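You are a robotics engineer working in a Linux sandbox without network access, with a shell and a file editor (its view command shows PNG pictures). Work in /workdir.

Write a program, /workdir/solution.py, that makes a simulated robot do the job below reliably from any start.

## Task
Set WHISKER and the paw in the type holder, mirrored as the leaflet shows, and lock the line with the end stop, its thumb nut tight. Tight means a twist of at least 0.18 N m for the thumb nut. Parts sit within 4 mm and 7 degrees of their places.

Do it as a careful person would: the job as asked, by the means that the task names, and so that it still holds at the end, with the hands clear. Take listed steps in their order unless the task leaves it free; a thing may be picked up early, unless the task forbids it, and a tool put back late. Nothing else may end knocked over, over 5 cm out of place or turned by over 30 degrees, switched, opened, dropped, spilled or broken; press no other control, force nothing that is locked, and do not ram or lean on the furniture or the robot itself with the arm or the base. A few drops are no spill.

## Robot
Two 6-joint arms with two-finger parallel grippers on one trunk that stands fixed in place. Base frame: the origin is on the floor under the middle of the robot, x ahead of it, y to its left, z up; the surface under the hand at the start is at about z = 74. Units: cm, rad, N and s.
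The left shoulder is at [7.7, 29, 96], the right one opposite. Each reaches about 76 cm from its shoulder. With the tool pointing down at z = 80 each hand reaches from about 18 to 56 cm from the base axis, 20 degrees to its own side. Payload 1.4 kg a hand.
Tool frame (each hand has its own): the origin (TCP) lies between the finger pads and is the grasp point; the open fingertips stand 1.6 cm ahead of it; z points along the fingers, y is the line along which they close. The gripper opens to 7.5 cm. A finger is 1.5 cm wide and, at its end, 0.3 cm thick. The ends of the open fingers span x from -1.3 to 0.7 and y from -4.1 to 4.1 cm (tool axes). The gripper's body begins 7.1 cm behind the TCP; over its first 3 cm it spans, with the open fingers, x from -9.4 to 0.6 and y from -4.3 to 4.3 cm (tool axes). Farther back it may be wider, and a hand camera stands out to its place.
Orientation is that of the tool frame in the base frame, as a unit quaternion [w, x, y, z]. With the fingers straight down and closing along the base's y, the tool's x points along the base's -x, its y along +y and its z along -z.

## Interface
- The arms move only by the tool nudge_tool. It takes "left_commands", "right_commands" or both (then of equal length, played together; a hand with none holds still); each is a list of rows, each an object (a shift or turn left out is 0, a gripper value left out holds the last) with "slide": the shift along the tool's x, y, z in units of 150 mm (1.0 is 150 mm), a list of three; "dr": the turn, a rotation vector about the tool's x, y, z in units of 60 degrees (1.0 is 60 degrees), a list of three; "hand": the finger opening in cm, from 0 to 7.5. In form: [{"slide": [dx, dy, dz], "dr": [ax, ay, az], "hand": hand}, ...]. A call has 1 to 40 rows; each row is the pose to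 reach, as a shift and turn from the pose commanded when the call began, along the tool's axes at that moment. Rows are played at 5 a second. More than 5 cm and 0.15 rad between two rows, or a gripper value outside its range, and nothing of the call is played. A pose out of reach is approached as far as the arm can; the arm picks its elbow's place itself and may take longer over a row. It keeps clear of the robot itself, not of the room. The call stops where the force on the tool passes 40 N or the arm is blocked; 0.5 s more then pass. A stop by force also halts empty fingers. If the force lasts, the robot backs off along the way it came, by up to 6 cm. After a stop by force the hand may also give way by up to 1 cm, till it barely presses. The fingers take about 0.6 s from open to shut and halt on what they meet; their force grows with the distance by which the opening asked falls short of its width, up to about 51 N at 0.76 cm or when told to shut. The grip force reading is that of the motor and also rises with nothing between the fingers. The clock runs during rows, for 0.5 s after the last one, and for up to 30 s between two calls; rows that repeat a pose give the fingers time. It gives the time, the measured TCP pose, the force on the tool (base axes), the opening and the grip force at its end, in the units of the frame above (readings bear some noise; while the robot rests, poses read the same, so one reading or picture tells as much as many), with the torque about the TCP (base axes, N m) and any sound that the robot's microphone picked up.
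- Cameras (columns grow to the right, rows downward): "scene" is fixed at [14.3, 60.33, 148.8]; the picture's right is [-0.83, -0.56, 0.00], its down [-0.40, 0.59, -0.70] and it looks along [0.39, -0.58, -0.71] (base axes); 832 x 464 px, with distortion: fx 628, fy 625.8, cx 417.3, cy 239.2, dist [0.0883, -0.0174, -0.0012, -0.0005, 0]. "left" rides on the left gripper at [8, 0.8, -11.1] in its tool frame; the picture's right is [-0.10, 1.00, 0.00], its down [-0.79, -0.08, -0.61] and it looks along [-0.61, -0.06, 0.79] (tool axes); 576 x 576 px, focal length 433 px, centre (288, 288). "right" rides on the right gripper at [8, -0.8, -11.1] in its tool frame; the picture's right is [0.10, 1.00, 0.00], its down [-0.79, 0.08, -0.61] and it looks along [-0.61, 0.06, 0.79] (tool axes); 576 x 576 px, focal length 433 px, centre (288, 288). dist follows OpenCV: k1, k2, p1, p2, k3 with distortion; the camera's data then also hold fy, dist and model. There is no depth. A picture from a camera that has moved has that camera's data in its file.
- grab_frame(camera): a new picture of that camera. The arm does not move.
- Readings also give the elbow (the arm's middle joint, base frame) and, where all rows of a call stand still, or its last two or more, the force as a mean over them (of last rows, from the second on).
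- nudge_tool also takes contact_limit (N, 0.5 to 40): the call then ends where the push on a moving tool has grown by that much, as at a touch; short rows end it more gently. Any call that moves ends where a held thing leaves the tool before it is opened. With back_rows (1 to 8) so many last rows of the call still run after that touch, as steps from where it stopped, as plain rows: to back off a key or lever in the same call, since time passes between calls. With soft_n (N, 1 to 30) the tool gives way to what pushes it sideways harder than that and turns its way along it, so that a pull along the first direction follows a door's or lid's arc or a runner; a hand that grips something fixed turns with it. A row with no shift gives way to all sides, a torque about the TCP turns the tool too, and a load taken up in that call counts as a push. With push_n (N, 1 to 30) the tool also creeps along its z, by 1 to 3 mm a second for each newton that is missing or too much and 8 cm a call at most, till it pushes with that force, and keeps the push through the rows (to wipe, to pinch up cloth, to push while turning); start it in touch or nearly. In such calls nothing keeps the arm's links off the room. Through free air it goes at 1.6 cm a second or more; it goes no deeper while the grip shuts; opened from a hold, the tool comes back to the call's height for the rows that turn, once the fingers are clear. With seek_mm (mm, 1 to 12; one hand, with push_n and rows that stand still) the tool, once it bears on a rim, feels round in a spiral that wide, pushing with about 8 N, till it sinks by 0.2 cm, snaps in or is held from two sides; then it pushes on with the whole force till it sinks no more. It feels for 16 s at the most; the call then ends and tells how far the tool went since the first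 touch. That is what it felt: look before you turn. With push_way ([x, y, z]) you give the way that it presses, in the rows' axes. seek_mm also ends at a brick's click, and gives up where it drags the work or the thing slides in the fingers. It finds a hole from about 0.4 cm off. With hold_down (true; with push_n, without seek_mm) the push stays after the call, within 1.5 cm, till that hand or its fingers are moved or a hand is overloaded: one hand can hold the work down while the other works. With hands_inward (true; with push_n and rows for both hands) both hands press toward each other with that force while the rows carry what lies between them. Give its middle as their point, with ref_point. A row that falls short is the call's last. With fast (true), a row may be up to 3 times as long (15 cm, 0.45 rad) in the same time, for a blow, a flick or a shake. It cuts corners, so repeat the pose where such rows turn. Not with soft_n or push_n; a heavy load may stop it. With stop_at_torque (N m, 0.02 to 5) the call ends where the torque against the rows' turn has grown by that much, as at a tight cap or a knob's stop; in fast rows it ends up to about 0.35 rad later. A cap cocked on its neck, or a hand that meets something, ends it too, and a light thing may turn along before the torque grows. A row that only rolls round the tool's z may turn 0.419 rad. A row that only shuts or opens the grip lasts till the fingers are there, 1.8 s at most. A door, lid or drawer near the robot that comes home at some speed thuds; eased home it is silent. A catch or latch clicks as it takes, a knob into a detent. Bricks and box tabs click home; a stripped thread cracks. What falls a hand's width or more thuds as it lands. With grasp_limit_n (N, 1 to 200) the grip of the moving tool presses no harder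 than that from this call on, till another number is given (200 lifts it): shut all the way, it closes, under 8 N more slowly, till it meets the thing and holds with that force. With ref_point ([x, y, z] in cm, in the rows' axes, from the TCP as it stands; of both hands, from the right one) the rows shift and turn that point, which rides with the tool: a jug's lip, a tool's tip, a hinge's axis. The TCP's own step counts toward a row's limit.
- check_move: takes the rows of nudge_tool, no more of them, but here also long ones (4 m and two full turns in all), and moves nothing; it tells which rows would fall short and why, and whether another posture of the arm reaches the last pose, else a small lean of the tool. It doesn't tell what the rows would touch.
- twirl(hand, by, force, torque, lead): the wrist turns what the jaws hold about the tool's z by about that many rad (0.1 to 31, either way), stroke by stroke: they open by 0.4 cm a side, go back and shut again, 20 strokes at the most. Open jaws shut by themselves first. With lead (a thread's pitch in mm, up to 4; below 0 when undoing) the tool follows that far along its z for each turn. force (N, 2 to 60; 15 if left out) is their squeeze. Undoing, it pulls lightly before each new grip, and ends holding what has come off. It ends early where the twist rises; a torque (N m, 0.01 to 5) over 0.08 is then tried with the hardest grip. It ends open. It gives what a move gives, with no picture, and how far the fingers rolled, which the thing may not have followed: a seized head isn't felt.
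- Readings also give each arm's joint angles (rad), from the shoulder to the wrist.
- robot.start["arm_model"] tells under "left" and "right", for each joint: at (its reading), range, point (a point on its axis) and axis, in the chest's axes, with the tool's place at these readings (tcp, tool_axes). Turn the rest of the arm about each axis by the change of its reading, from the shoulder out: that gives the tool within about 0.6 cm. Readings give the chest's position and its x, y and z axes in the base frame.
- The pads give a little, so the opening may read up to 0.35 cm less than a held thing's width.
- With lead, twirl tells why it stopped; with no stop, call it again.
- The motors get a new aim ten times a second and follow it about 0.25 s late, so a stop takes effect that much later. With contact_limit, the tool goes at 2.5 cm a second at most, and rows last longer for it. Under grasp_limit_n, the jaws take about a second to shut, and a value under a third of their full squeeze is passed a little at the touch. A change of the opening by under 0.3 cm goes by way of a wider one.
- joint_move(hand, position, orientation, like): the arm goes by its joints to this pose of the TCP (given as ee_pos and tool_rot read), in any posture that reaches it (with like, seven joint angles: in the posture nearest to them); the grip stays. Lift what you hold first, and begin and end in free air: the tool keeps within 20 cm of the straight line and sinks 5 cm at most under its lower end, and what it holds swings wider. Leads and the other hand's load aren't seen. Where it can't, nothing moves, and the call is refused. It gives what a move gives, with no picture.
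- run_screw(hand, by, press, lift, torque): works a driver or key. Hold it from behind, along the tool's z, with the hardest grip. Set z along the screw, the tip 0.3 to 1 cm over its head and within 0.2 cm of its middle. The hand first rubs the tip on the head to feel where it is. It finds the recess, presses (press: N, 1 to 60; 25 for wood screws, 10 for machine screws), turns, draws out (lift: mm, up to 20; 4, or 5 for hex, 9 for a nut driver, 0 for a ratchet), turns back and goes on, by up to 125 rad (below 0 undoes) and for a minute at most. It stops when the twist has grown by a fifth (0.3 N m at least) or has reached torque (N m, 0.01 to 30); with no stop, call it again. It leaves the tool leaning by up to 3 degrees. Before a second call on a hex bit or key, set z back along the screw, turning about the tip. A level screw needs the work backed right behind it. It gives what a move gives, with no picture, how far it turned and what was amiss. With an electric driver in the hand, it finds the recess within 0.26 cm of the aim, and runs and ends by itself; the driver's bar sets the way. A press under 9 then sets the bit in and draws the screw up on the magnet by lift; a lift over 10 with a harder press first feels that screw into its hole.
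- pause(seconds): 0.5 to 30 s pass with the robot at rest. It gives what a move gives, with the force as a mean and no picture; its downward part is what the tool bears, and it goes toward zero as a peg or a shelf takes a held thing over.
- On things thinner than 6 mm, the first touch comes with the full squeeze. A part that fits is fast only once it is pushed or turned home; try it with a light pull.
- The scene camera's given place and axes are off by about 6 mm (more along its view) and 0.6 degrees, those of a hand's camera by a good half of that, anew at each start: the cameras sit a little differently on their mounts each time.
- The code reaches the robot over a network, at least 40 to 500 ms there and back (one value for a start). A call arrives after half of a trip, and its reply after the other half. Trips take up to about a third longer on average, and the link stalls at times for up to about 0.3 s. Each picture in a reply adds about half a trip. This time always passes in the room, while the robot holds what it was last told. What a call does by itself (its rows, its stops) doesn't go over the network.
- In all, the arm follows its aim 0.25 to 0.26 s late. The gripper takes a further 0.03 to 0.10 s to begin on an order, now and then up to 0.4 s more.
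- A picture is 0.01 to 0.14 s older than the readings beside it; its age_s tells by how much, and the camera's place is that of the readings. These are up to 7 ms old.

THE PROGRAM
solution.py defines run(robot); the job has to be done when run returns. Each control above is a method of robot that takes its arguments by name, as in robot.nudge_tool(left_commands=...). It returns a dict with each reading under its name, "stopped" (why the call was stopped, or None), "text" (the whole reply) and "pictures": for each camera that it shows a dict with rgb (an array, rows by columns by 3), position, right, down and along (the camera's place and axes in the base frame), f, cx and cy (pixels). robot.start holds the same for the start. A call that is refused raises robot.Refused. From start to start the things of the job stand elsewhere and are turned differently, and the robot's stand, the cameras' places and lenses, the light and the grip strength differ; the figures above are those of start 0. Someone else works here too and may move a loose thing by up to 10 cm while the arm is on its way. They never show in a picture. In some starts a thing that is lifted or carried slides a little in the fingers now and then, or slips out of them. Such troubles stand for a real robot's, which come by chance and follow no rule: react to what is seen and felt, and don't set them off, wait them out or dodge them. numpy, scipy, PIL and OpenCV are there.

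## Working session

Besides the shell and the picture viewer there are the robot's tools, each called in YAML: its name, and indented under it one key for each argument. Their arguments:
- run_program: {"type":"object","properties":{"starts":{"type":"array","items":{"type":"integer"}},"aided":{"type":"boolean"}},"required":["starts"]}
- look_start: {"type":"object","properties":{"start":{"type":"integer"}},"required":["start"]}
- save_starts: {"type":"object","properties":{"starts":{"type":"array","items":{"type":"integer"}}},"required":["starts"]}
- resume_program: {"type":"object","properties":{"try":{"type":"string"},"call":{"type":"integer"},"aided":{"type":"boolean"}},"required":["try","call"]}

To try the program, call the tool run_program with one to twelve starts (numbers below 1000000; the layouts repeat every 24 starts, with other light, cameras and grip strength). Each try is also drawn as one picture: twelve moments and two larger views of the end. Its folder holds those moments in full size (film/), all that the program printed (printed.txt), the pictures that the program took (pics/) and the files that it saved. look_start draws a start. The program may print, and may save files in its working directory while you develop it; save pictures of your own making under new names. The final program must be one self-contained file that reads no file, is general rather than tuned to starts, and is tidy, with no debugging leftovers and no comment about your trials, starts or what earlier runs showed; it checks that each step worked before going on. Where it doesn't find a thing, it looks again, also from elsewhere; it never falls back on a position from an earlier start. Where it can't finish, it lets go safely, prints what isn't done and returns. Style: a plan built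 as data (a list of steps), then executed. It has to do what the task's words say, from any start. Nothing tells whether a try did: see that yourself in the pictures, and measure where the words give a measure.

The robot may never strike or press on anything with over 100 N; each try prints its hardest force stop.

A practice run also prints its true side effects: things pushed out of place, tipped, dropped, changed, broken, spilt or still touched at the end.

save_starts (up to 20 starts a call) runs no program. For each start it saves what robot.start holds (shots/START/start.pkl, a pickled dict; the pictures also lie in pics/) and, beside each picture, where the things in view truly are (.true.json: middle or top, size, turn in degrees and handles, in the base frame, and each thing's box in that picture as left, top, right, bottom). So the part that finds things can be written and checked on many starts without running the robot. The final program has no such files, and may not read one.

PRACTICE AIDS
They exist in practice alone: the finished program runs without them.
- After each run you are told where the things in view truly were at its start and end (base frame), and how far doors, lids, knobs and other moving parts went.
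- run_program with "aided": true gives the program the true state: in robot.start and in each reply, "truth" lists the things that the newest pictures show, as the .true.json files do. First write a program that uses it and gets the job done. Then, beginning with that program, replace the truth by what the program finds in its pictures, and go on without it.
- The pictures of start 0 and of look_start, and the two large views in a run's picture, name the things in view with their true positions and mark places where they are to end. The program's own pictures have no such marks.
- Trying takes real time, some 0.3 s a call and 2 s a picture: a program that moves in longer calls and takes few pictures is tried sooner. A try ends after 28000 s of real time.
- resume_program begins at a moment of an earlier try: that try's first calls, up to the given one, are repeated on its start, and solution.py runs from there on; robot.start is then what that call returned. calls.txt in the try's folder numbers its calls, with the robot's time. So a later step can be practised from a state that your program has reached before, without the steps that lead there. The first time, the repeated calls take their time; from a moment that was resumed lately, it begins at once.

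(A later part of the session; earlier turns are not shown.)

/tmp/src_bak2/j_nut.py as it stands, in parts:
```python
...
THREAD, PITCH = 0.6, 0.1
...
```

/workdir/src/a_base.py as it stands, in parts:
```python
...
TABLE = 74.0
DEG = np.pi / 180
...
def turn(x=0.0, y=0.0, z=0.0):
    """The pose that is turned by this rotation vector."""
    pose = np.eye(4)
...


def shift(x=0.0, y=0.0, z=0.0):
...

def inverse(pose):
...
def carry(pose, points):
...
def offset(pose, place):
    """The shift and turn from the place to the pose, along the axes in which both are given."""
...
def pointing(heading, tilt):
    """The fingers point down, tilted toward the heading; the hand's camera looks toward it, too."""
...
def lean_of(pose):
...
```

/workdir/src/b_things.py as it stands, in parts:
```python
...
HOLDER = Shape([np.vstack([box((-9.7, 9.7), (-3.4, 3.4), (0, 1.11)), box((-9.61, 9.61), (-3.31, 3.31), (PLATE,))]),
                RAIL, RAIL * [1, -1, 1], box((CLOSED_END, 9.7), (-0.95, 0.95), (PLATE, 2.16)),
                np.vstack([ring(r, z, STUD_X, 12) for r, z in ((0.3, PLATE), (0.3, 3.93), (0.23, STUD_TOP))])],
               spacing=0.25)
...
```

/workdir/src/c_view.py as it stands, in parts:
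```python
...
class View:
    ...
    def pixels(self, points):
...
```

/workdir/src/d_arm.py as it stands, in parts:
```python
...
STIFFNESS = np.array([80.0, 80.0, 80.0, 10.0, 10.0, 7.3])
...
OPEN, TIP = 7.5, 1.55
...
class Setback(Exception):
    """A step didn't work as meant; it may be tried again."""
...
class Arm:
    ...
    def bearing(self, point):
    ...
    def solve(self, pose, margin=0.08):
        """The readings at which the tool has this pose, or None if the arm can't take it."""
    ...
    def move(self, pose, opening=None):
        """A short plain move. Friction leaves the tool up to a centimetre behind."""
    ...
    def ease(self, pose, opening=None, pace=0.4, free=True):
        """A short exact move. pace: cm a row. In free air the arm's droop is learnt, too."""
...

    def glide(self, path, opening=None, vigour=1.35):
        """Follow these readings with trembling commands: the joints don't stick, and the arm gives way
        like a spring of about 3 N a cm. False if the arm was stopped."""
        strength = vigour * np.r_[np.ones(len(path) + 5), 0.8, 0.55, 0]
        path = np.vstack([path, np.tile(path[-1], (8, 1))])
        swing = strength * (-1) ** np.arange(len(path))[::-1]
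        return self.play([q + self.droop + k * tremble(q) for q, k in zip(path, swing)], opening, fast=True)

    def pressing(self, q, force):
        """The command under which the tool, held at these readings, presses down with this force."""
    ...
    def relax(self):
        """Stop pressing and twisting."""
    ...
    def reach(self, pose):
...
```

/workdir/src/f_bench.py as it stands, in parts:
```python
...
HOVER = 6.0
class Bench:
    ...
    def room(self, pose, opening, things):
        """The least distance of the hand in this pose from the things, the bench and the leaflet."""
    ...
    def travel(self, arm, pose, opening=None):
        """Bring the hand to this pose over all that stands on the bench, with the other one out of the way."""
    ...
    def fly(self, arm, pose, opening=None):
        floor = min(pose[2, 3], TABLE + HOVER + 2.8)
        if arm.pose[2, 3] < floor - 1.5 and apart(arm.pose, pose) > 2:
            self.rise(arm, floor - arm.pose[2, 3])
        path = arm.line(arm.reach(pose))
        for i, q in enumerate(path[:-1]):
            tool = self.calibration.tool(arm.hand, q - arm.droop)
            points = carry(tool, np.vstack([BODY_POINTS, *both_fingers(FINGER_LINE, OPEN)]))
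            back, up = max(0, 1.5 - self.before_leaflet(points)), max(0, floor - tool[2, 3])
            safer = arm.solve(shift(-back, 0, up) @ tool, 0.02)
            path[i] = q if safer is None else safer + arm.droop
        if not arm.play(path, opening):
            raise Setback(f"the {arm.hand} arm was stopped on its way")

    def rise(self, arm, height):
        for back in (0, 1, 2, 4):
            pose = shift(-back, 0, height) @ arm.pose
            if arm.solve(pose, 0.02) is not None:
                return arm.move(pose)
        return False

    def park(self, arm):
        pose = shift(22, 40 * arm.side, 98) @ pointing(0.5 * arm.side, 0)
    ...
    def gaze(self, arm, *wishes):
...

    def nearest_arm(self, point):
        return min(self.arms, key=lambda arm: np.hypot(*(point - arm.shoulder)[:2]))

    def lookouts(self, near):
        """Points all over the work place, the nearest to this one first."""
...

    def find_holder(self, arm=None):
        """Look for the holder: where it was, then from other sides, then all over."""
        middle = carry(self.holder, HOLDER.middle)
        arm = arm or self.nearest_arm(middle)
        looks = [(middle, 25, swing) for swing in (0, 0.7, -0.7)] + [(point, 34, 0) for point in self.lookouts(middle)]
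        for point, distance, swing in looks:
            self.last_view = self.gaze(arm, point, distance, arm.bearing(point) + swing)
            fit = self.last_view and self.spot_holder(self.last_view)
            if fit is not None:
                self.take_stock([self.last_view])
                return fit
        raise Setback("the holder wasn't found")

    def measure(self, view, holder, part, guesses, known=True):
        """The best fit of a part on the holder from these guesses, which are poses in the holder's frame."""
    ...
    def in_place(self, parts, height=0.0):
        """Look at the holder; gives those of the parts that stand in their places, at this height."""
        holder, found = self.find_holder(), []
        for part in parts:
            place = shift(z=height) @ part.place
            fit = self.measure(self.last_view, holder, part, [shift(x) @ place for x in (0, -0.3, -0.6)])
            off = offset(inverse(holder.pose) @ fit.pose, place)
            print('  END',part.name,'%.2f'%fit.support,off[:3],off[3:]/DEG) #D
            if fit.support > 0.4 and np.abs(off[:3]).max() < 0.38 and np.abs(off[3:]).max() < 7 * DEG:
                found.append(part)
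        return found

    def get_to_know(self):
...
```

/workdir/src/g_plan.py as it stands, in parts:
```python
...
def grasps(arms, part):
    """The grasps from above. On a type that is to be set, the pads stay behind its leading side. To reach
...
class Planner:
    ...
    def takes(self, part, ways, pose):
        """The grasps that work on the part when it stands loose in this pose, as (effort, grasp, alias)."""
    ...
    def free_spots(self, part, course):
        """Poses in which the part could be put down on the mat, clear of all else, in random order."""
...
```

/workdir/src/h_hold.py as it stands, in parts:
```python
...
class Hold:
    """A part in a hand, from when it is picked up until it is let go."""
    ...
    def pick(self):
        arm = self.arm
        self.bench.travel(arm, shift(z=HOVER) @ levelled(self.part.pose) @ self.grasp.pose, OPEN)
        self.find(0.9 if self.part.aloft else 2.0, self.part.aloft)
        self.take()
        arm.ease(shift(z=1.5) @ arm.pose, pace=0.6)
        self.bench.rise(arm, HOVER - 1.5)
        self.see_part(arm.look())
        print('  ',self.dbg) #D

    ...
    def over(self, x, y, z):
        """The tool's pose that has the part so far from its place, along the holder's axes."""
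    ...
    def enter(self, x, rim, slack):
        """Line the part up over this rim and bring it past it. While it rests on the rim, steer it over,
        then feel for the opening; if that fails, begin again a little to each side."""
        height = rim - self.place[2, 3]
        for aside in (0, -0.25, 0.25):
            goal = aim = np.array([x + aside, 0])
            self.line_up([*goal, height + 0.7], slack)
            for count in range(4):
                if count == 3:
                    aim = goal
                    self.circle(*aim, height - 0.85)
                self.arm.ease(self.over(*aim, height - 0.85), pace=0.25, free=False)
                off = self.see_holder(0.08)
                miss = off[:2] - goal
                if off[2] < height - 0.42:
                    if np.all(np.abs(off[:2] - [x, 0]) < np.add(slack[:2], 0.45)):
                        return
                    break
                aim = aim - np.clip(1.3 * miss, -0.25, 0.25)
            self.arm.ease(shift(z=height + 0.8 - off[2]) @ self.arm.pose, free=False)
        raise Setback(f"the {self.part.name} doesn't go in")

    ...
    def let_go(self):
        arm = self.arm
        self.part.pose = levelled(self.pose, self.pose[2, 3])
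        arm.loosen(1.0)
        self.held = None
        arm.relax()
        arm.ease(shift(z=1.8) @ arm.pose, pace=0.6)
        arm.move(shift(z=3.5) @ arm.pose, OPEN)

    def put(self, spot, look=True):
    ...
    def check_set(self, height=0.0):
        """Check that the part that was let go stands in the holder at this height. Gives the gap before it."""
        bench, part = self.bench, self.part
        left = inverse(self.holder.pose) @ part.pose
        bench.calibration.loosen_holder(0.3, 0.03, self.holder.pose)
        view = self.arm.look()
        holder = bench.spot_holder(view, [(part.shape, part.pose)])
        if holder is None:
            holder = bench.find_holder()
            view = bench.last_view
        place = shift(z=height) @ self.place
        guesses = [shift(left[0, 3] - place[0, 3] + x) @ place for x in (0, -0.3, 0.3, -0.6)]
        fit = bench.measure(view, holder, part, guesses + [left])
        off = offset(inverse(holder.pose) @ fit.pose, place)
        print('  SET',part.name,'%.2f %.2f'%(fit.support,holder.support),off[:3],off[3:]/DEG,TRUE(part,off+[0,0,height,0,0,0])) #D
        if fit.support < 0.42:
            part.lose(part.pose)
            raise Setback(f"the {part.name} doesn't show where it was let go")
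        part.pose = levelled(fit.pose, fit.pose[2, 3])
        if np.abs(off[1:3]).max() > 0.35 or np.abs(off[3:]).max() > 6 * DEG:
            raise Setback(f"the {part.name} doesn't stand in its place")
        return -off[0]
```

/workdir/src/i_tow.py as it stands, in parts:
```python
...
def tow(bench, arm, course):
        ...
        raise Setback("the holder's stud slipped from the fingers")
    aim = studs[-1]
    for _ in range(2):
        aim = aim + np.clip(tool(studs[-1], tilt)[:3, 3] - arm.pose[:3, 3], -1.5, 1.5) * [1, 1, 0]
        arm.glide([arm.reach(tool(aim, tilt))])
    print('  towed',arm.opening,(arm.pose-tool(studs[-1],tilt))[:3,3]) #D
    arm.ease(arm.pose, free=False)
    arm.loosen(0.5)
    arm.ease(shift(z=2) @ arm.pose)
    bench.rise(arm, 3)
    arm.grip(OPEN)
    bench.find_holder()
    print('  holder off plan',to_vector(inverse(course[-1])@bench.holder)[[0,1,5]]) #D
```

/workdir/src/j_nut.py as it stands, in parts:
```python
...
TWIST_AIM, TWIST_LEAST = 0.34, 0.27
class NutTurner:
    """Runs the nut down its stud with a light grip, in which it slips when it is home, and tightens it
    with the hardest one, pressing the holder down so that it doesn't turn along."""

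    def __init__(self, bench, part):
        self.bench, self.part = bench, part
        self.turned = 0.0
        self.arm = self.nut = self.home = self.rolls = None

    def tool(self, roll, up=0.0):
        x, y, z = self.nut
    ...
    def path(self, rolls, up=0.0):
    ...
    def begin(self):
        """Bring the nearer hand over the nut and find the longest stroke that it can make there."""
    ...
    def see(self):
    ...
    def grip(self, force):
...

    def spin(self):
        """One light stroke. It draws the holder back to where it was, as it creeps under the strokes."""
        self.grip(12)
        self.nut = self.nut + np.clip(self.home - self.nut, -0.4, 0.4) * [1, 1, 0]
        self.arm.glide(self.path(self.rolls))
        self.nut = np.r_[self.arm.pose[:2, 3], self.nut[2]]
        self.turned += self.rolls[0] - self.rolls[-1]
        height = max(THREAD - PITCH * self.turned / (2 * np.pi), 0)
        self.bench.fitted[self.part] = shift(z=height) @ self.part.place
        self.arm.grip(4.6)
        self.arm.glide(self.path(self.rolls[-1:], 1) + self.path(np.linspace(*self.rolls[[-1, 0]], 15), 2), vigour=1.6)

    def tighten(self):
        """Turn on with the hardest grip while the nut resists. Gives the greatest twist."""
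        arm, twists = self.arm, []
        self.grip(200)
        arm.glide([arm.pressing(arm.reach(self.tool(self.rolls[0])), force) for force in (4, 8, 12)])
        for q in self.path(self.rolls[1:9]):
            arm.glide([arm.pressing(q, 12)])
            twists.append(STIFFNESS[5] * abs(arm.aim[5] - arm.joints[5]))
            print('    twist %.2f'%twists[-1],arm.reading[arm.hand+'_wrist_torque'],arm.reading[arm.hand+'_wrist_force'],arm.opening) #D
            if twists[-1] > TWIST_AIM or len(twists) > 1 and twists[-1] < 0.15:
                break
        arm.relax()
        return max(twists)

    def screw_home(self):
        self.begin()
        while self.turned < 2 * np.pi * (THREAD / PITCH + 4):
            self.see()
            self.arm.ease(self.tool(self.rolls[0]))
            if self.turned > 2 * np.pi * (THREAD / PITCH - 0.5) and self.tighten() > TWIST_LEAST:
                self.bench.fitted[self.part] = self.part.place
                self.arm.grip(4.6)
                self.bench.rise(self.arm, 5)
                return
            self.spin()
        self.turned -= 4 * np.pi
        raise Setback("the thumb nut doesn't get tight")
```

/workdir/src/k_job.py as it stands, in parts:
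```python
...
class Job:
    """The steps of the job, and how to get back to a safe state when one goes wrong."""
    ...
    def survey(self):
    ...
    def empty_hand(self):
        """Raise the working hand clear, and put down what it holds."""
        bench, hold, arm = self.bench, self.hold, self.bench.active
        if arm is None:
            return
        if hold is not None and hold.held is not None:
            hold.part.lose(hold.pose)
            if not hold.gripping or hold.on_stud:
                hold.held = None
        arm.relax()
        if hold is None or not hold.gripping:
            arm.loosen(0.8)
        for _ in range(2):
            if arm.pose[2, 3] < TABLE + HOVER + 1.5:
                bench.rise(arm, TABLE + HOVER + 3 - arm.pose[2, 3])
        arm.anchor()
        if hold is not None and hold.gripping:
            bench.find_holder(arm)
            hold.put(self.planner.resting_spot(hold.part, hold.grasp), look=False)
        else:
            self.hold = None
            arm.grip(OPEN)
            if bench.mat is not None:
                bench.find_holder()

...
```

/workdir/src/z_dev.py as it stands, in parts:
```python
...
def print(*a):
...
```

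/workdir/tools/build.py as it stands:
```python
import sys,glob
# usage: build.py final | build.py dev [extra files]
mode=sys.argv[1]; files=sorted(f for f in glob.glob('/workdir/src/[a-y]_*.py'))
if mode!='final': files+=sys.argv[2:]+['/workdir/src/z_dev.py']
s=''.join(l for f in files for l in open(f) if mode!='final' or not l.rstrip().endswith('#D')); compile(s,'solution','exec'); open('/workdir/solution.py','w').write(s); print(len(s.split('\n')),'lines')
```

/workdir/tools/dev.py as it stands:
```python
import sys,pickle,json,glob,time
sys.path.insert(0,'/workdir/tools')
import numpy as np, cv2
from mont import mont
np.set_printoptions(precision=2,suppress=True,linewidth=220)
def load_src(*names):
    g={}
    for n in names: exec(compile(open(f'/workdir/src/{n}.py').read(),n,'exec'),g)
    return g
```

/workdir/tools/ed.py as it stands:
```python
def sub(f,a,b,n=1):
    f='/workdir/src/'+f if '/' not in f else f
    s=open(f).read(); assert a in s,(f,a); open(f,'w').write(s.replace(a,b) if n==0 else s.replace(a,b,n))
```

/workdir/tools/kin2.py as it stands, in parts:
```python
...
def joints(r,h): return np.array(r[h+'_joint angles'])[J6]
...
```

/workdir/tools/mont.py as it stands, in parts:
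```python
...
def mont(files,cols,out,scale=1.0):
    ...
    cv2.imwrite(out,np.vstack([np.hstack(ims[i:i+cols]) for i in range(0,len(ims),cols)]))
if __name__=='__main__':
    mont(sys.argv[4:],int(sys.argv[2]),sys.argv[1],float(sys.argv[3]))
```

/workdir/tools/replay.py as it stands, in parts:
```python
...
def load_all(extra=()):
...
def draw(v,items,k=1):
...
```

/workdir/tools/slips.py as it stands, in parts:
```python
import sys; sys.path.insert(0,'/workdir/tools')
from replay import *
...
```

```bash
cd /workdir; grep -h "course\|^route\|off plan" runs/036_start54/out.txt | cut -c1-170 | head -30; python3 tools/show.py 036_start53 594; ls shots | tr '\n' ' '
```

```text
course strain 9.0 -> 1.4 cost 8.2 [56.5+28.j  50.4+29.3j 43.9+36.3j] yaw -83 -57 span 51 ['W']
route W 5.2 n 6 left tilt 0 skew 0 q -90 [49.49 27.74] [39.01 15.44]
route W 7.5 n 0 left tilt 15 skew 0 q -180 [38.88 15.41] True
course strain 8.2 -> 0.2 cost 2.6 [56.7+27.8j 50.6+29.1j 44.1+36.1j] yaw -83 -57 span 51 []
  holder off plan [ 0.86 -1.17 -0.12]
route H 11.1 n 51 left tilt 30 skew 0 q 0 [58.72  1.  ] True
route I 3.9 n 0 left tilt 15 skew 0 q -180 [40.75 20.75] True
route S 1.9 n 0 left tilt 15 skew 0 q 0 [41.12  6.57] True
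route K 0.2 n 0 left tilt 0 skew 0 q 0 [42.72 26.33] True
route E 1.2 n 0 left tilt 0 skew 0 q -180 [53.02 36.67] True
route R 1.0 n 0 left tilt 0 skew 0 q -180 [45.33 22.45] True
route paw 14.0 n 114 left tilt 42 skew 0 q 90 [64.65  4.19] [51.12 12.19]
route paw 0.5 n 0 left tilt 0 skew 0 q 0 [51.62 11.9 ] True
route end stop 6.5 n 0 left tilt 15 skew 0 q -180 [59.91 35.69] True
route end stop 0.6 n 0 left tilt 0 skew 0 q -180 [40.51 21.94] True
route thumb nut 0.1 n 0 left tilt 0 skew 0 q 0 [46.34 16.48] True
route thumb nut 0.1 n 0 left tilt 0 skew 0 q 0 [39.91 26.63] True
0 1 10 11 12 13 14 15 16 17 18 19 2 20 21 22 23 3 4 5 6 7 8 9 
```

View /workdir/view/a.png

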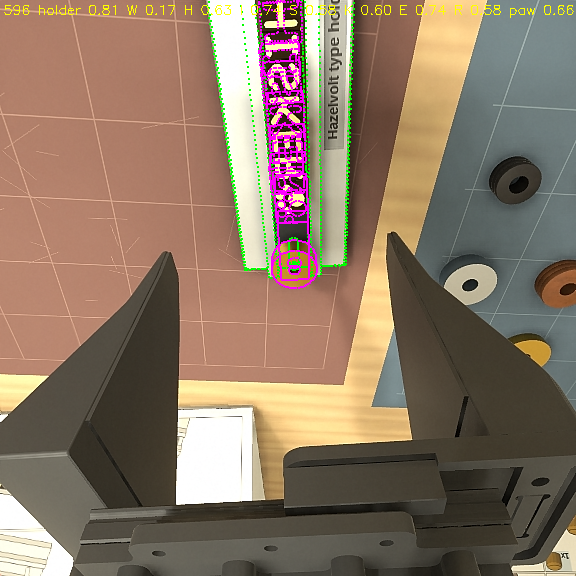

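```bash
cd /workdir; cp -r src /tmp/src_bak3; cat > /tmp/e1.py <<'E'
import sys; sys.path.insert(0,'/workdir/tools')
from ed import sub
# --- final check from several sides
sub('f_bench.py','''        holder, found = self.find_holder(), []
        for part in parts:
            place = shift(z=height) @ part.place
            fit = self.measure(self.last_view, holder, part, [shift(x) @ place for x in (0, -0.3, -0.6)])
            off = offset(inverse(holder.pose) @ fit.pose, place)
            print('  END',part.name,'%.2f'%fit.support,off[:3],off[3:]/DEG) #D
            if fit.support > 0.4 and np.abs(off[:3]).max() < 0.38 and np.abs(off[3:]).max() < 7 * DEG:
                found.append(part)
        return found
''','''        found = []
        for swing in (0, 0.8, -0.8):
            rest = [part for part in parts if part not in found]
            if not rest:
                break
            holder = self.find_holder(x=0.6 * np.mean([part.place[0, 3] for part in rest]), swing=swing)
            for part in rest:
                place = shift(z=height) @ part.place
                fit = self.measure(self.last_view, holder, part, [shift(x) @ place for x in (0, -0.3, -0.6)])
                off = offset(inverse(holder.pose) @ fit.pose, place)
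                print('  END',part.name,'%.2f'%fit.support,off[:3],off[3:]/DEG) #D
                if fit.support > 0.4 and np.abs(off[:3]).max() < 0.38 and np.abs(off[3:]).max() < 7 * DEG:
                    found.append(part)
        return found
''')
sub('f_bench.py','''    def find_holder(self, arm=None):
        """Look for the holder: where it was, then from other sides, then all over."""
        middle = carry(self.holder, HOLDER.middle)
        arm = arm or self.nearest_arm(middle)
        looks = [(middle, 25, swing) for swing in (0, 0.7, -0.7)] + [(point, 34, 0) for point in self.lookouts(middle)]
        for point, distance, swing in looks:
            self.last_view = self.gaze(arm, point, distance, arm.bearing(point) + swing)
''','''    def find_holder(self, arm=None, x=0.0, swing=0.0):
        """Look for the holder: where it was (at this x on it, from this side), then from other sides, then all over."""
        middle = carry(self.holder, HOLDER.middle + [x, 0, 0])
        arm = arm or self.nearest_arm(middle)
        looks = [(middle, 25, side) for side in (swing, 0.7, -0.7)] + [(point, 34, 0) for point in self.lookouts(middle)]
        for point, distance, side in looks:
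            self.last_view = self.gaze(arm, point, distance, arm.bearing(point) + side)
''')
# --- the seated guesses come first
sub('h_hold.py','''        fit = bench.measure(view, holder, part, guesses + [left])
''','''        fit = bench.measure(view, holder, part, guesses)
        other = bench.measure(view, holder, part, [left])
        fit = other if other.support > fit.support + 0.15 else fit
''')
# --- rising at the edge of reach
sub('f_bench.py','''    def rise(self, arm, height):
        for back in (0, 1, 2, 4):
            pose = shift(-back, 0, height) @ arm.pose
            if arm.solve(pose, 0.02) is not None:
                return arm.move(pose)
        return False

''','')
sub('d_arm.py','''    def glide(self, path''','''    def above(self, height):
        """The pose so much higher; where that is out of reach, as little nearer to the robot as it takes."""
        poses = [shift(-back, 0, height) @ self.pose for back in (0, 0.25, 0.5, 1, 2, 4)]
        return next((pose for pose in poses if self.solve(pose, 0.02) is not None), self.pose)

    def glide(self, path''')
sub('f_bench.py','self.rise(arm, floor - arm.pose[2, 3])','arm.move(arm.above(floor - arm.pose[2, 3]))')
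sub('h_hold.py','''        arm.ease(shift(z=1.5) @ arm.pose, pace=0.6)
        self.bench.rise(arm, HOVER - 1.5)
''','''        arm.ease(arm.above(1.5), pace=0.6)
        arm.move(arm.above(HOVER - 1.5))
''')
sub('h_hold.py','''        arm.ease(shift(z=1.8) @ arm.pose, pace=0.6)
        arm.move(shift(z=3.5) @ arm.pose, OPEN)
''','''        arm.ease(arm.above(1.8), pace=0.6)
        arm.move(arm.above(3.5), OPEN)
''')
sub('h_hold.py','self.arm.ease(shift(z=height + 0.8 - off[2]) @ self.arm.pose, free=False)','self.arm.ease(self.arm.above(height + 0.8 - off[2]), free=False)')
sub('i_tow.py','''    arm.ease(shift(z=2) @ arm.pose)
    bench.rise(arm, 3)
''','''    arm.ease(arm.above(2))
    arm.move(arm.above(3))
''')
sub('k_job.py','bench.rise(arm, TABLE + HOVER + 3 - arm.pose[2, 3])','arm.move(arm.above(TABLE + HOVER + 3 - arm.pose[2, 3]))')
# --- the nut: no light strokes near home
s=open('/workdir/src/j_nut.py').read()
i=s.index('    def spin(self):')
s=s[:i]+'''    def spin(self):
        """One light stroke; gives its last roll. It draws the holder back, which creeps under the strokes."""
        self.grip(12)
        self.nut = self.nut + np.clip(self.home - self.nut, -0.4, 0.4) * [1, 1, 0]
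        if self.arm.glide(self.path(self.rolls)):
            self.nut = np.r_[self.arm.pose[:2, 3], self.nut[2]]
        return self.rolls[-1]

    def tighten(self):
        """One short stroke with the hardest grip, step by step till the nut is tight; gives its last roll."""
        arm, firm = self.arm, 0
        self.grip(200)
        arm.glide([arm.pressing(arm.reach(self.tool(self.rolls[0])), force) for force in (4, 8, 12)])
        for roll in self.rolls[1:14]:
            arm.glide([arm.pressing(arm.reach(self.tool(roll)), 12)])
            twist = STIFFNESS[5] * abs(arm.aim[5] - arm.joints[5])
            print('    twist %.2f'%twist,arm.reading[arm.hand+'_wrist_torque'],arm.reading[arm.hand+'_wrist_force'],arm.opening) #D
            firm += twist > TWIST_LEAST
            self.tight = twist > TWIST_AIM or firm == 3
            if self.tight or arm.reading["stopped"]:
                break
        arm.relax()
        return roll

    def screw_home(self):
        self.begin()
        arm, whole = self.arm, 2 * np.pi * THREAD / PITCH
        while self.turned < whole + 8 * np.pi:
            self.see()
            arm.ease(self.tool(self.rolls[0]))
            roll = self.spin() if self.turned + np.ptp(self.rolls) < whole else self.tighten()
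            self.turned += self.rolls[0] - roll
            height = 0 if self.tight else THREAD * max(1 - self.turned / whole, 0)
            self.bench.fitted[self.part] = shift(z=height) @ self.part.place
            arm.grip(4.6)
            if self.tight:
                arm.move(arm.above(5))
                return
            back = np.linspace(roll, self.rolls[0], int(4 * (self.rolls[0] - roll)) + 2)
            arm.glide(self.path(back[:1], 1) + self.path(back, 2), vigour=1.6)
        self.turned -= 4 * np.pi
        raise Setback("the thumb nut doesn't get tight")
'''
s=s.replace('self.turned = 0.0','self.turned, self.tight = 0.0, False').replace('''with a light grip, in which it slips when it is home, and tightens it
    with the hardest one,''','''with a light grip, and turns it the last bit and tightens it
    with the hardest one,''')
open('/workdir/src/j_nut.py','w').write(s)
E
python3 /tmp/e1.py; grep -n "rise(" src/*.py; for r in 035_start48 035_start49 036_start53 036_start54 036_start56 036_start59; do echo $r $(grep -c "^  nut " runs/$r/out.txt) $(grep "twist" runs/$r/out.txt | awk '{print $2}' | tr '\n' ' '); done
```

```text
035_start48 13 0.07 0.06 0.24 0.37
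035_start49 15 0.14 0.12 0.45
036_start53 15 0.02 0.01 0.29 0.33 0.23 0.30 0.41
036_start54 15 0.07 0.08 0.35
036_start56 15 0.07 0.04 0.23 0.33 0.40
036_start59 15 0.06 0.03 0.26 0.40
```

```bash
cd /workdir; cat > /tmp/e2.py <<'E'
import sys; sys.path.insert(0,'/workdir/tools')
from ed import sub
sub('f_bench.py','''    def nearest_arm(self, point):''','''    def views_of(self, point):
        """Near pictures of a point from the front and from as far round it as the arms get."""
        arms, views = sorted(self.arms, key=lambda arm: np.hypot(*(point - arm.shoulder)[:2])), []
        for headings in ([2.3, 2.0, 1.7, 1.4, 1.1, 0.8], [0], [-2.3, -2.0, -1.7, -1.4, -1.1, -0.8]):
            for heading, arm in itertools.product(headings, arms):
                view = self.gaze(arm, point, 20, heading, (25, 12, 38))
                if view is not None:
                    views.append(view)
                    break
        return views

    def nearest_arm(self, point):''')
E
python3 /tmp/e2.py; ls exp 2>/dev/null | tr '\n' ' '; mkdir -p exp; cat > exp/drop.py <<'E'

def run(robot):
    import pickle
    job = Job(robot); b = job.bench; data = []
    job.survey()
    rng = np.random.default_rng(int(abs(robot.start['left_ee_pos'][0]) * 1000))
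    names = ['thumb nut', 'end stop', 'I', 'W', 'S', 'paw', 'H', 'K', 'E', 'R']
    def slim(v): return dict(rgb=v.rgb.astype(np.uint8), matrix=v.matrix, pose=v.pose.copy(), free=v.free)
    def truth():
        T = {}
        for _, _, r in _rec.log:
            for t in r.get('truth') or []: T[t['name']] = t
        return T
    for k, name in enumerate(names):
        part = b.parts[name]
        try:
            takes = job.planner.takes(part, list(grasps(b.arms, part)), part.pose)
            if not takes or takes[0][0] > 8: continue
            _, grasp, part.pose = takes[0]
            hold = job.hold = Hold(b, part, grasp); hold.pick(); arm = hold.arm
            for _ in range(200):
                if k in (2, 4, 6, 8): p = carry(b.holder, [rng.uniform(-6, 8), rng.uniform(-3, 3), 0])
                else: p = next(job.planner.free_spots(part, [b.holder]))[:3, 3]
                tool = shift(*p) @ shift(z=9) @ pointing(arm.bearing(p) + rng.uniform(-1.5, 1.5), 0) @ turn(*rng.uniform(-0.75, 0.75, 2), 0)
                if p[0] < 62 and arm.solve(tool, 0.15) is not None and b.room(tool, 3, []) > 2 and lean_of(tool @ hold.held.pose) > 0.55: break
            b.travel(arm, tool); arm.grip(OPEN); hold.held = None; robot.pause(seconds=1)
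            part.pose = None
            far = b.gaze(arm, p, 33)
            n = name if part.glyph is None else f'brass {name.lower()} type'
            t = truth()[n]; spot = np.r_[t['centre'][:2] + rng.normal(size=2) * 0.6, TABLE + 1]
            views = b.views_of(spot)
            print(name, t, len(views))
            data.append(dict(name=name, truth=truth(), true=t, spot=spot, far=far and slim(far), views=[slim(v) for v in views], holder=b.holder, mat=b.mat,
                             known={n: q.pose for n, q in b.parts.items() if q.pose is not None}))
        except Setback as e:
            print(name, e); job.empty_hand()
    pickle.dump(data, open('drops.pkl', 'wb'))
    print('done', [(d['name'], d['true']['tilt'], d['true']['foot_top_z'][0]) for d in data])
E
python3 tools/build.py dev exp/drop.py
```

```text
creep.py decay.py dither.py dither2.py dither3.py drag.py first.py job0.py nut1.py nut2.py second.py survey.py third.py 2077 lines
```

run_program:
  starts: [48,59]
  aided: true

```text
start 48: the program ran to its end; ended at 584 s after 262 calls; force stops 1, the hardest at 40 N; side effects: type nut is still touched; picture: runs/037_start48/film.png
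truly, at the start (base frame, cm): type holder middle [52.4, 11.4, 76.0], turned -118.0 degrees; brass w type middle [38.2, 17.8, 75.1], turned 130.0 degrees; brass h type middle [58.1, -6.3, 75.1], turned -51.0 degrees; brass i type middle [42.0, 2.5, 75.1], turned 142.0 degrees; brass s type middle [55.1, -2.3, 75.1], turned -60.0 degrees; brass k type middle [43.8, 31.7, 75.1], turned 6.0 degrees; brass e type middle [34.2, -5.9, 75.1], turned -112.0 degrees; brass r type middle [39.7, 25.1, 75.1], turned -81.0 degrees; brass paw type middle [45.1, -4.0, 75.1], turned -176.0 degrees; end stop middle [33.7, 0.1, 74.7], turned -111.0 degrees; thumb nut middle [49.7, -8.7, 74.8], turned 34.0 degrees; collar middle [35.3, -22.8, 74.8], turned 110.0 degrees; purse middle [43.1, -22.8, 74.9], turned -86.0 degrees; key case middle [50.4, -22.8, 74.9], turned -95.0 degrees; order box right front ear middle [38.0, -37.7, 74.1], turned to -0.0 degrees (shut 90.0, open 0.0); order box inner wall middle [49.8, -31.9, 74.1], turned to -0.0 degrees (shut 90.0, open 0.0)
truly, at the end (base frame, cm): type holder middle [55.3, 15.4, 76.0], turned -117.0 degrees; brass w type middle [32.4, 21.4, 74.9], turned -132.0 degrees; brass h type middle [49.0, 26.3, 75.1], turned -11.0 degrees; brass i type middle [40.7, 3.2, 74.5], turned 84.0 degrees; brass s type middle [55.2, 15.2, 76.3], turned -36.0 degrees; brass k type middle [42.1, 10.7, 74.9], turned 3.0 degrees; brass e type middle [68.6, 9.9, 74.6], turned 135.0 degrees; brass r type middle [55.0, 28.6, 74.7], turned 58.0 degrees; brass paw type middle [45.7, 1.9, 75.0], turned 158.0 degrees; dome nut middle [59.8, 38.5, 75.1], turned -90.0 degrees; steel pommel middle [52.3, 38.5, 74.6], turned -90.0 degrees; black leather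 ring middle [44.8, 39.0, 74.6], turned -90.0 degrees; brass guard middle [59.8, 45.5, 74.4], turned -90.0 degrees; brown leather ring middle [52.3, 45.5, 74.6], turned -90.0 degrees; order box right front ear middle [38.0, -37.7, 74.1], turned to -0.0 degrees (shut 90.0, open 0.0); order box right side middle [38.0, -48.9, 74.1], turned to 0.0 degrees (shut 90.0, open 0.0)
truly, parts that move: order box right front ear turns from 90 (shut) to 0 (open) degrees: -0 at the start, -0 to -0 on the way, -0 at the end; order box inner wall turns from 90 (shut) to 0 (open) degrees: -0 at the start, -0 to -0 on the way, -0 at the end; order box right side turns from 90 (shut) to 0 (open) degrees: 0 at the start, 0 to 0 on the way, 0 at the end; order box right back ear turns from 90 (shut) to 0 (open) degrees: 0 at the start, 0 to 0 on the way, 0 at the end; order box front wall turns from 90 (shut) to 0 (open) degrees: -0 at the start, -0 to -0 on the way, -0 at the end
done [('thumb nut', 90, 4.2), ('W', 90, 74.0), ('S', 0, 75.2), ('paw', 90, 74.0), ('H', 0, 74.0), ('K', 90, 74.0), ('E', 90, 74.0), ('R', 90, 74.0)]

start 59: the program ran to its end; ended at 536 s after 239 calls; force stops 0; side effects: none; picture: runs/037_start59/film.png
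truly, at the start (base frame, cm): type holder middle [49.7, 9.4, 76.0], turned 119.0 degrees; brass w type middle [40.8, -3.4, 75.1], turned 91.0 degrees; brass h type middle [47.6, -8.0, 75.1], turned -174.0 degrees; brass i type middle [44.9, -4.1, 75.1], turned 48.0 degrees; brass s type middle [36.4, -1.8, 75.1], turned -6.0 degrees; brass k type middle [35.6, -11.8, 75.1], turned 113.0 degrees; brass e type middle [34.0, -5.5, 75.1], turned 73.0 degrees; brass r type middle [28.0, 20.7, 75.1], turned 81.0 degrees; brass paw type middle [35.0, 8.9, 75.1], turned -95.0 degrees; end stop middle [36.4, 16.7, 74.7], turned -99.0 degrees; thumb nut middle [30.3, 30.9, 74.8], turned -51.0 degrees; collar middle [30.3, -27.8, 74.8], turned 110.0 degrees; purse middle [38.1, -27.8, 74.9], turned -86.0 degrees; key case middle [45.4, -27.8, 74.9], turned -95.0 degrees; black leather ring middle [39.8, 34.0, 74.6], turned -90.0 degrees; black leather ring middle [32.3, 40.5, 74.6], turned -90.0 degrees
truly, at the end (base frame, cm): type holder middle [49.7, 9.4, 76.0], turned 119.0 degrees; brass w type middle [51.7, 25.8, 74.9], turned 138.0 degrees; brass h type middle [46.6, 14.7, 76.6], turned 119.0 degrees; brass i type middle [63.1, 12.8, 74.5], turned -54.0 degrees; brass s type middle [31.4, 5.1, 75.1], turned -9.0 degrees; brass k type middle [34.2, 26.1, 74.9], turned 72.0 degrees; brass e type middle [46.8, 2.9, 75.1], turned -101.0 degrees; brass r type middle [29.0, 27.5, 74.7], turned -70.0 degrees; brass paw type middle [44.7, 24.4, 75.0], turned -38.0 degrees; end stop middle [44.2, 19.7, 74.9], turned -140.0 degrees; thumb nut middle [37.9, 3.8, 74.8], turned -26.0 degrees; black leather ring middle [39.8, 34.0, 74.6], turned -90.0 degrees; red leather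 ring middle [39.8, 40.5, 74.6], turned -90.0 degrees; steel pommel middle [47.3, 33.5, 74.6], turned -90.0 degrees; brown leather ring middle [47.3, 40.5, 74.6], turned -90.0 degrees; order box right front ear middle [33.0, -42.7, 74.1], turned to -0.0 degrees (shut 90.0, open 0.0)
truly, parts that move: order box right front ear turns from 90 (shut) to 0 (open) degrees: -0 at the start, -0 to -0 on the way, -0 at the end; order box right side turns from 90 (shut) to 0 (open) degrees: 0 at the start, 0 to 0 on the way, 0 at the end; order box front wall turns from 90 (shut) to 0 (open) degrees: -0 at the start, -0 to -0 on the way, -0 at the end; order box inner wall turns from 90 (shut) to 0 (open) degrees: -0 at the start, -0 to -0 on the way, -0 at the end
done [('thumb nut', 0, 74.0), ('end stop', 90, 74.0), ('I', 90, 74.0), ('W', 90, 74.0), ('paw', 90, 74.0), ('H', 52, 75.1), ('K', 90, 74.0), ('E', 0, 74.0), ('R', 90, 74.0)]
```

```bash
cd /workdir; grep -v "^  near\|^  down\|^   hold" runs/037_start48/out.txt | cut -c1-210 | head -30; cat tools/mont.py; cat > tools/drops.py <<'E'
import sys; sys.path.insert(0,'/workdir/tools')
from replay import *
from mont import mont
np.set_printoptions(precision=2,suppress=True,linewidth=200)
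g=load_all()
def mk(d):
    v=g['View'].__new__(g['View']); v.rgb=d['rgb'].astype(np.float32); v.matrix=d['matrix']; v.pose=d['pose']; v.free=d['free'].copy()
    v.tone=cv2.GaussianBlur(np.log(v.rgb+20),(0,0),0.6); return v
def cases():
    out=[]
    for f in sorted(glob.glob('/workdir/runs/*/drops.pkl')):
        for d in pickle.load(open(f,'rb')):
            if d['true']['centre'][2]>70 and d['views']: d['run']=f.split('/')[-2]; out.append(d)
    return out
def crop(im,v,p,r=48,k=1):
    u,w=np.round(v.pixels(np.array(p,float))).astype(int); im=np.pad(im,((r*k,r*k),(r*k,r*k),(0,0)))
    u,w=np.clip([u,w],0,575); return im[w*k:(w+2*r)*k,u*k:(u+2*r)*k].copy()
if __name__=='__main__':
    ims=[]
    for i,d in enumerate(cases()):
        for j in range(3):
            if j<len(d['views']):
                v=mk(d['views'][j]); im=crop(draw(v,[],2),v,d['true']['centre'],52,2)
            else: im=np.zeros((208,208,3),np.uint8)
            cv2.putText(im,'%d %s %d'%(i,d['name'],d['true']['tilt']),(3,14),0,0.45,(255,255,0),1); ims.append(im)
    mont(ims,9,'/workdir/view/a.png')
E
python3 tools/drops.py
```

```text
vote -0.64 mat [ 30.    63.25 -13.5   32.25] missing []
   !! 43 None ["right hand out of reach, approached as far as the arm can: row 9 (row 9: the arm would meet the robot's body; short by 0.9 cm and 0.035 rad)", "right joints allow a turn about the tool's z of: [
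   !! 45 None ['right hand out of reach, approached as far as the arm can: row 22 (row 22: joint 4 at its end (1 is at the shoulder); short by 1.7 cm and 0.087 rad)', "right joints allow a turn about the tool's
   !! 46 None ["left hand out of reach, approached as far as the arm can: row 16 (row 16: the arm would meet the robot's body; short by 1.4 cm and 0.035 rad)", "left joints allow a turn about the tool's z of: [
   !! 48 None ["left hand out of reach, approached as far as the arm can: row 3 (row 3: the arm would meet the robot's body; short by 0.4 cm and 0.07 rad)", "left joints allow a turn about the tool's z of: [0.0
thumb nut {'name': 'thumb nut', 'centre': [8.4, 13.9, 5.9], 'size': [2.7, 2.7, 1.6], 'yaw': 55.0, 'tilt': 90, 'foot_top_z': [4.2, 7.6]} 3
   !! 50 None ["left hand out of reach, approached as far as the arm can: row 1 (row 1: the arm would meet the robot's body; short by 1.1 cm and 0.087 rad)", "left joints allow a turn about the tool's z of: [0.
end stop the hand doesn't come to rest at the end stop
   no holder 0.15 0.07 0.27
   !! 73 None ["left hand out of reach, approached as far as the arm can: row 1 (row 1: the arm can't take that pose from this posture; short by 2.3 cm and 0.035 rad)", "left joints allow a turn about the tool'
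   no holder 0.26 0.63 0.39
   no holder 0.32 0.38 0.45
   no holder 0.57 1.16 0.49
   !! 82 stopped in row 5 (left hand): the force on the tool passed its limit at 40 N (the readings are from after the stop); the commanded pose is now the measured one ["left joints allow a turn about the tool
I the I isn't where it was
W {'name': 'brass w type', 'centre': [32.4, 21.4, 74.9], 'size': [2.2, 1.8, 2.3], 'yaw': -132.0, 'tilt': 90, 'foot_top_z': [74.0, 75.8]} 3
S {'name': 'brass s type', 'centre': [55.2, 15.2, 76.3], 'size': [1.4, 1.8, 2.3], 'yaw': -36.0, 'tilt': 0, 'foot_top_z': [75.2, 77.5]} 3
paw {'name': 'brass paw type', 'centre': [45.7, 1.9, 75.0], 'size': [2.0, 1.8, 2.3], 'yaw': 158.0, 'tilt': 90, 'foot_top_z': [74.0, 76.0]} 3
H {'name': 'brass h type', 'centre': [49.0, 26.3, 75.1], 'size': [1.7, 1.8, 2.3], 'yaw': -11.0, 'tilt': 0, 'foot_top_z': [74.0, 76.3]} 3
K {'name': 'brass k type', 'centre': [42.1, 10.7, 74.9], 'size': [1.6, 1.8, 2.3], 'yaw': 3.0, 'tilt': 90, 'foot_top_z': [74.0, 75.8]} 3
E {'name': 'brass e type', 'centre': [68.6, 9.9, 74.6], 'size': [1.3, 1.8, 2.3], 'yaw': 135.0, 'tilt': 90, 'foot_top_z': [74.0, 75.3]} 3
R {'name': 'brass r type', 'centre': [55.0, 28.6, 74.7], 'size': [1.5, 1.8, 2.3], 'yaw': 58.0, 'tilt': 90, 'foot_top_z': [74.0, 75.5]} 3
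done [('thumb nut', 90, 4.2), ('W', 90, 74.0), ('S', 0, 75.2), ('paw', 90, 74.0), ('H', 0, 74.0), ('K', 90, 74.0), ('E', 90, 74.0), ('R', 90, 74.0)]
import sys,cv2,numpy as np
def mont(files,cols,out,scale=1.0):
    ims=[]
    for f in files:
        im=cv2.imread(f) if isinstance(f,str) else f
        if scale!=1: im=cv2.resize(im,None,fx=scale,fy=scale,interpolation=cv2.INTER_AREA if scale<1 else cv2.INTER_CUBIC)
        if isinstance(f,str): cv2.putText(im,f.split('/')[-1][:-4],(3,14),0,0.45,(0,255,0),1)
        ims.append(im)
    h=max(i.shape[0] for i in ims); w=max(i.shape[1] for i in ims)
    ims=[cv2.copyMakeBorder(i,0,h-i.shape[0],0,w-i.shape[1],0) for i in ims]
    while len(ims)%cols: ims.append(np.zeros_like(ims[0]))
    cv2.imwrite(out,np.vstack([np.hstack(ims[i:i+cols]) for i in range(0,len(ims),cols)]))
if __name__=='__main__':
    mont(sys.argv[4:],int(sys.argv[2]),sys.argv[1],float(sys.argv[3]))
```

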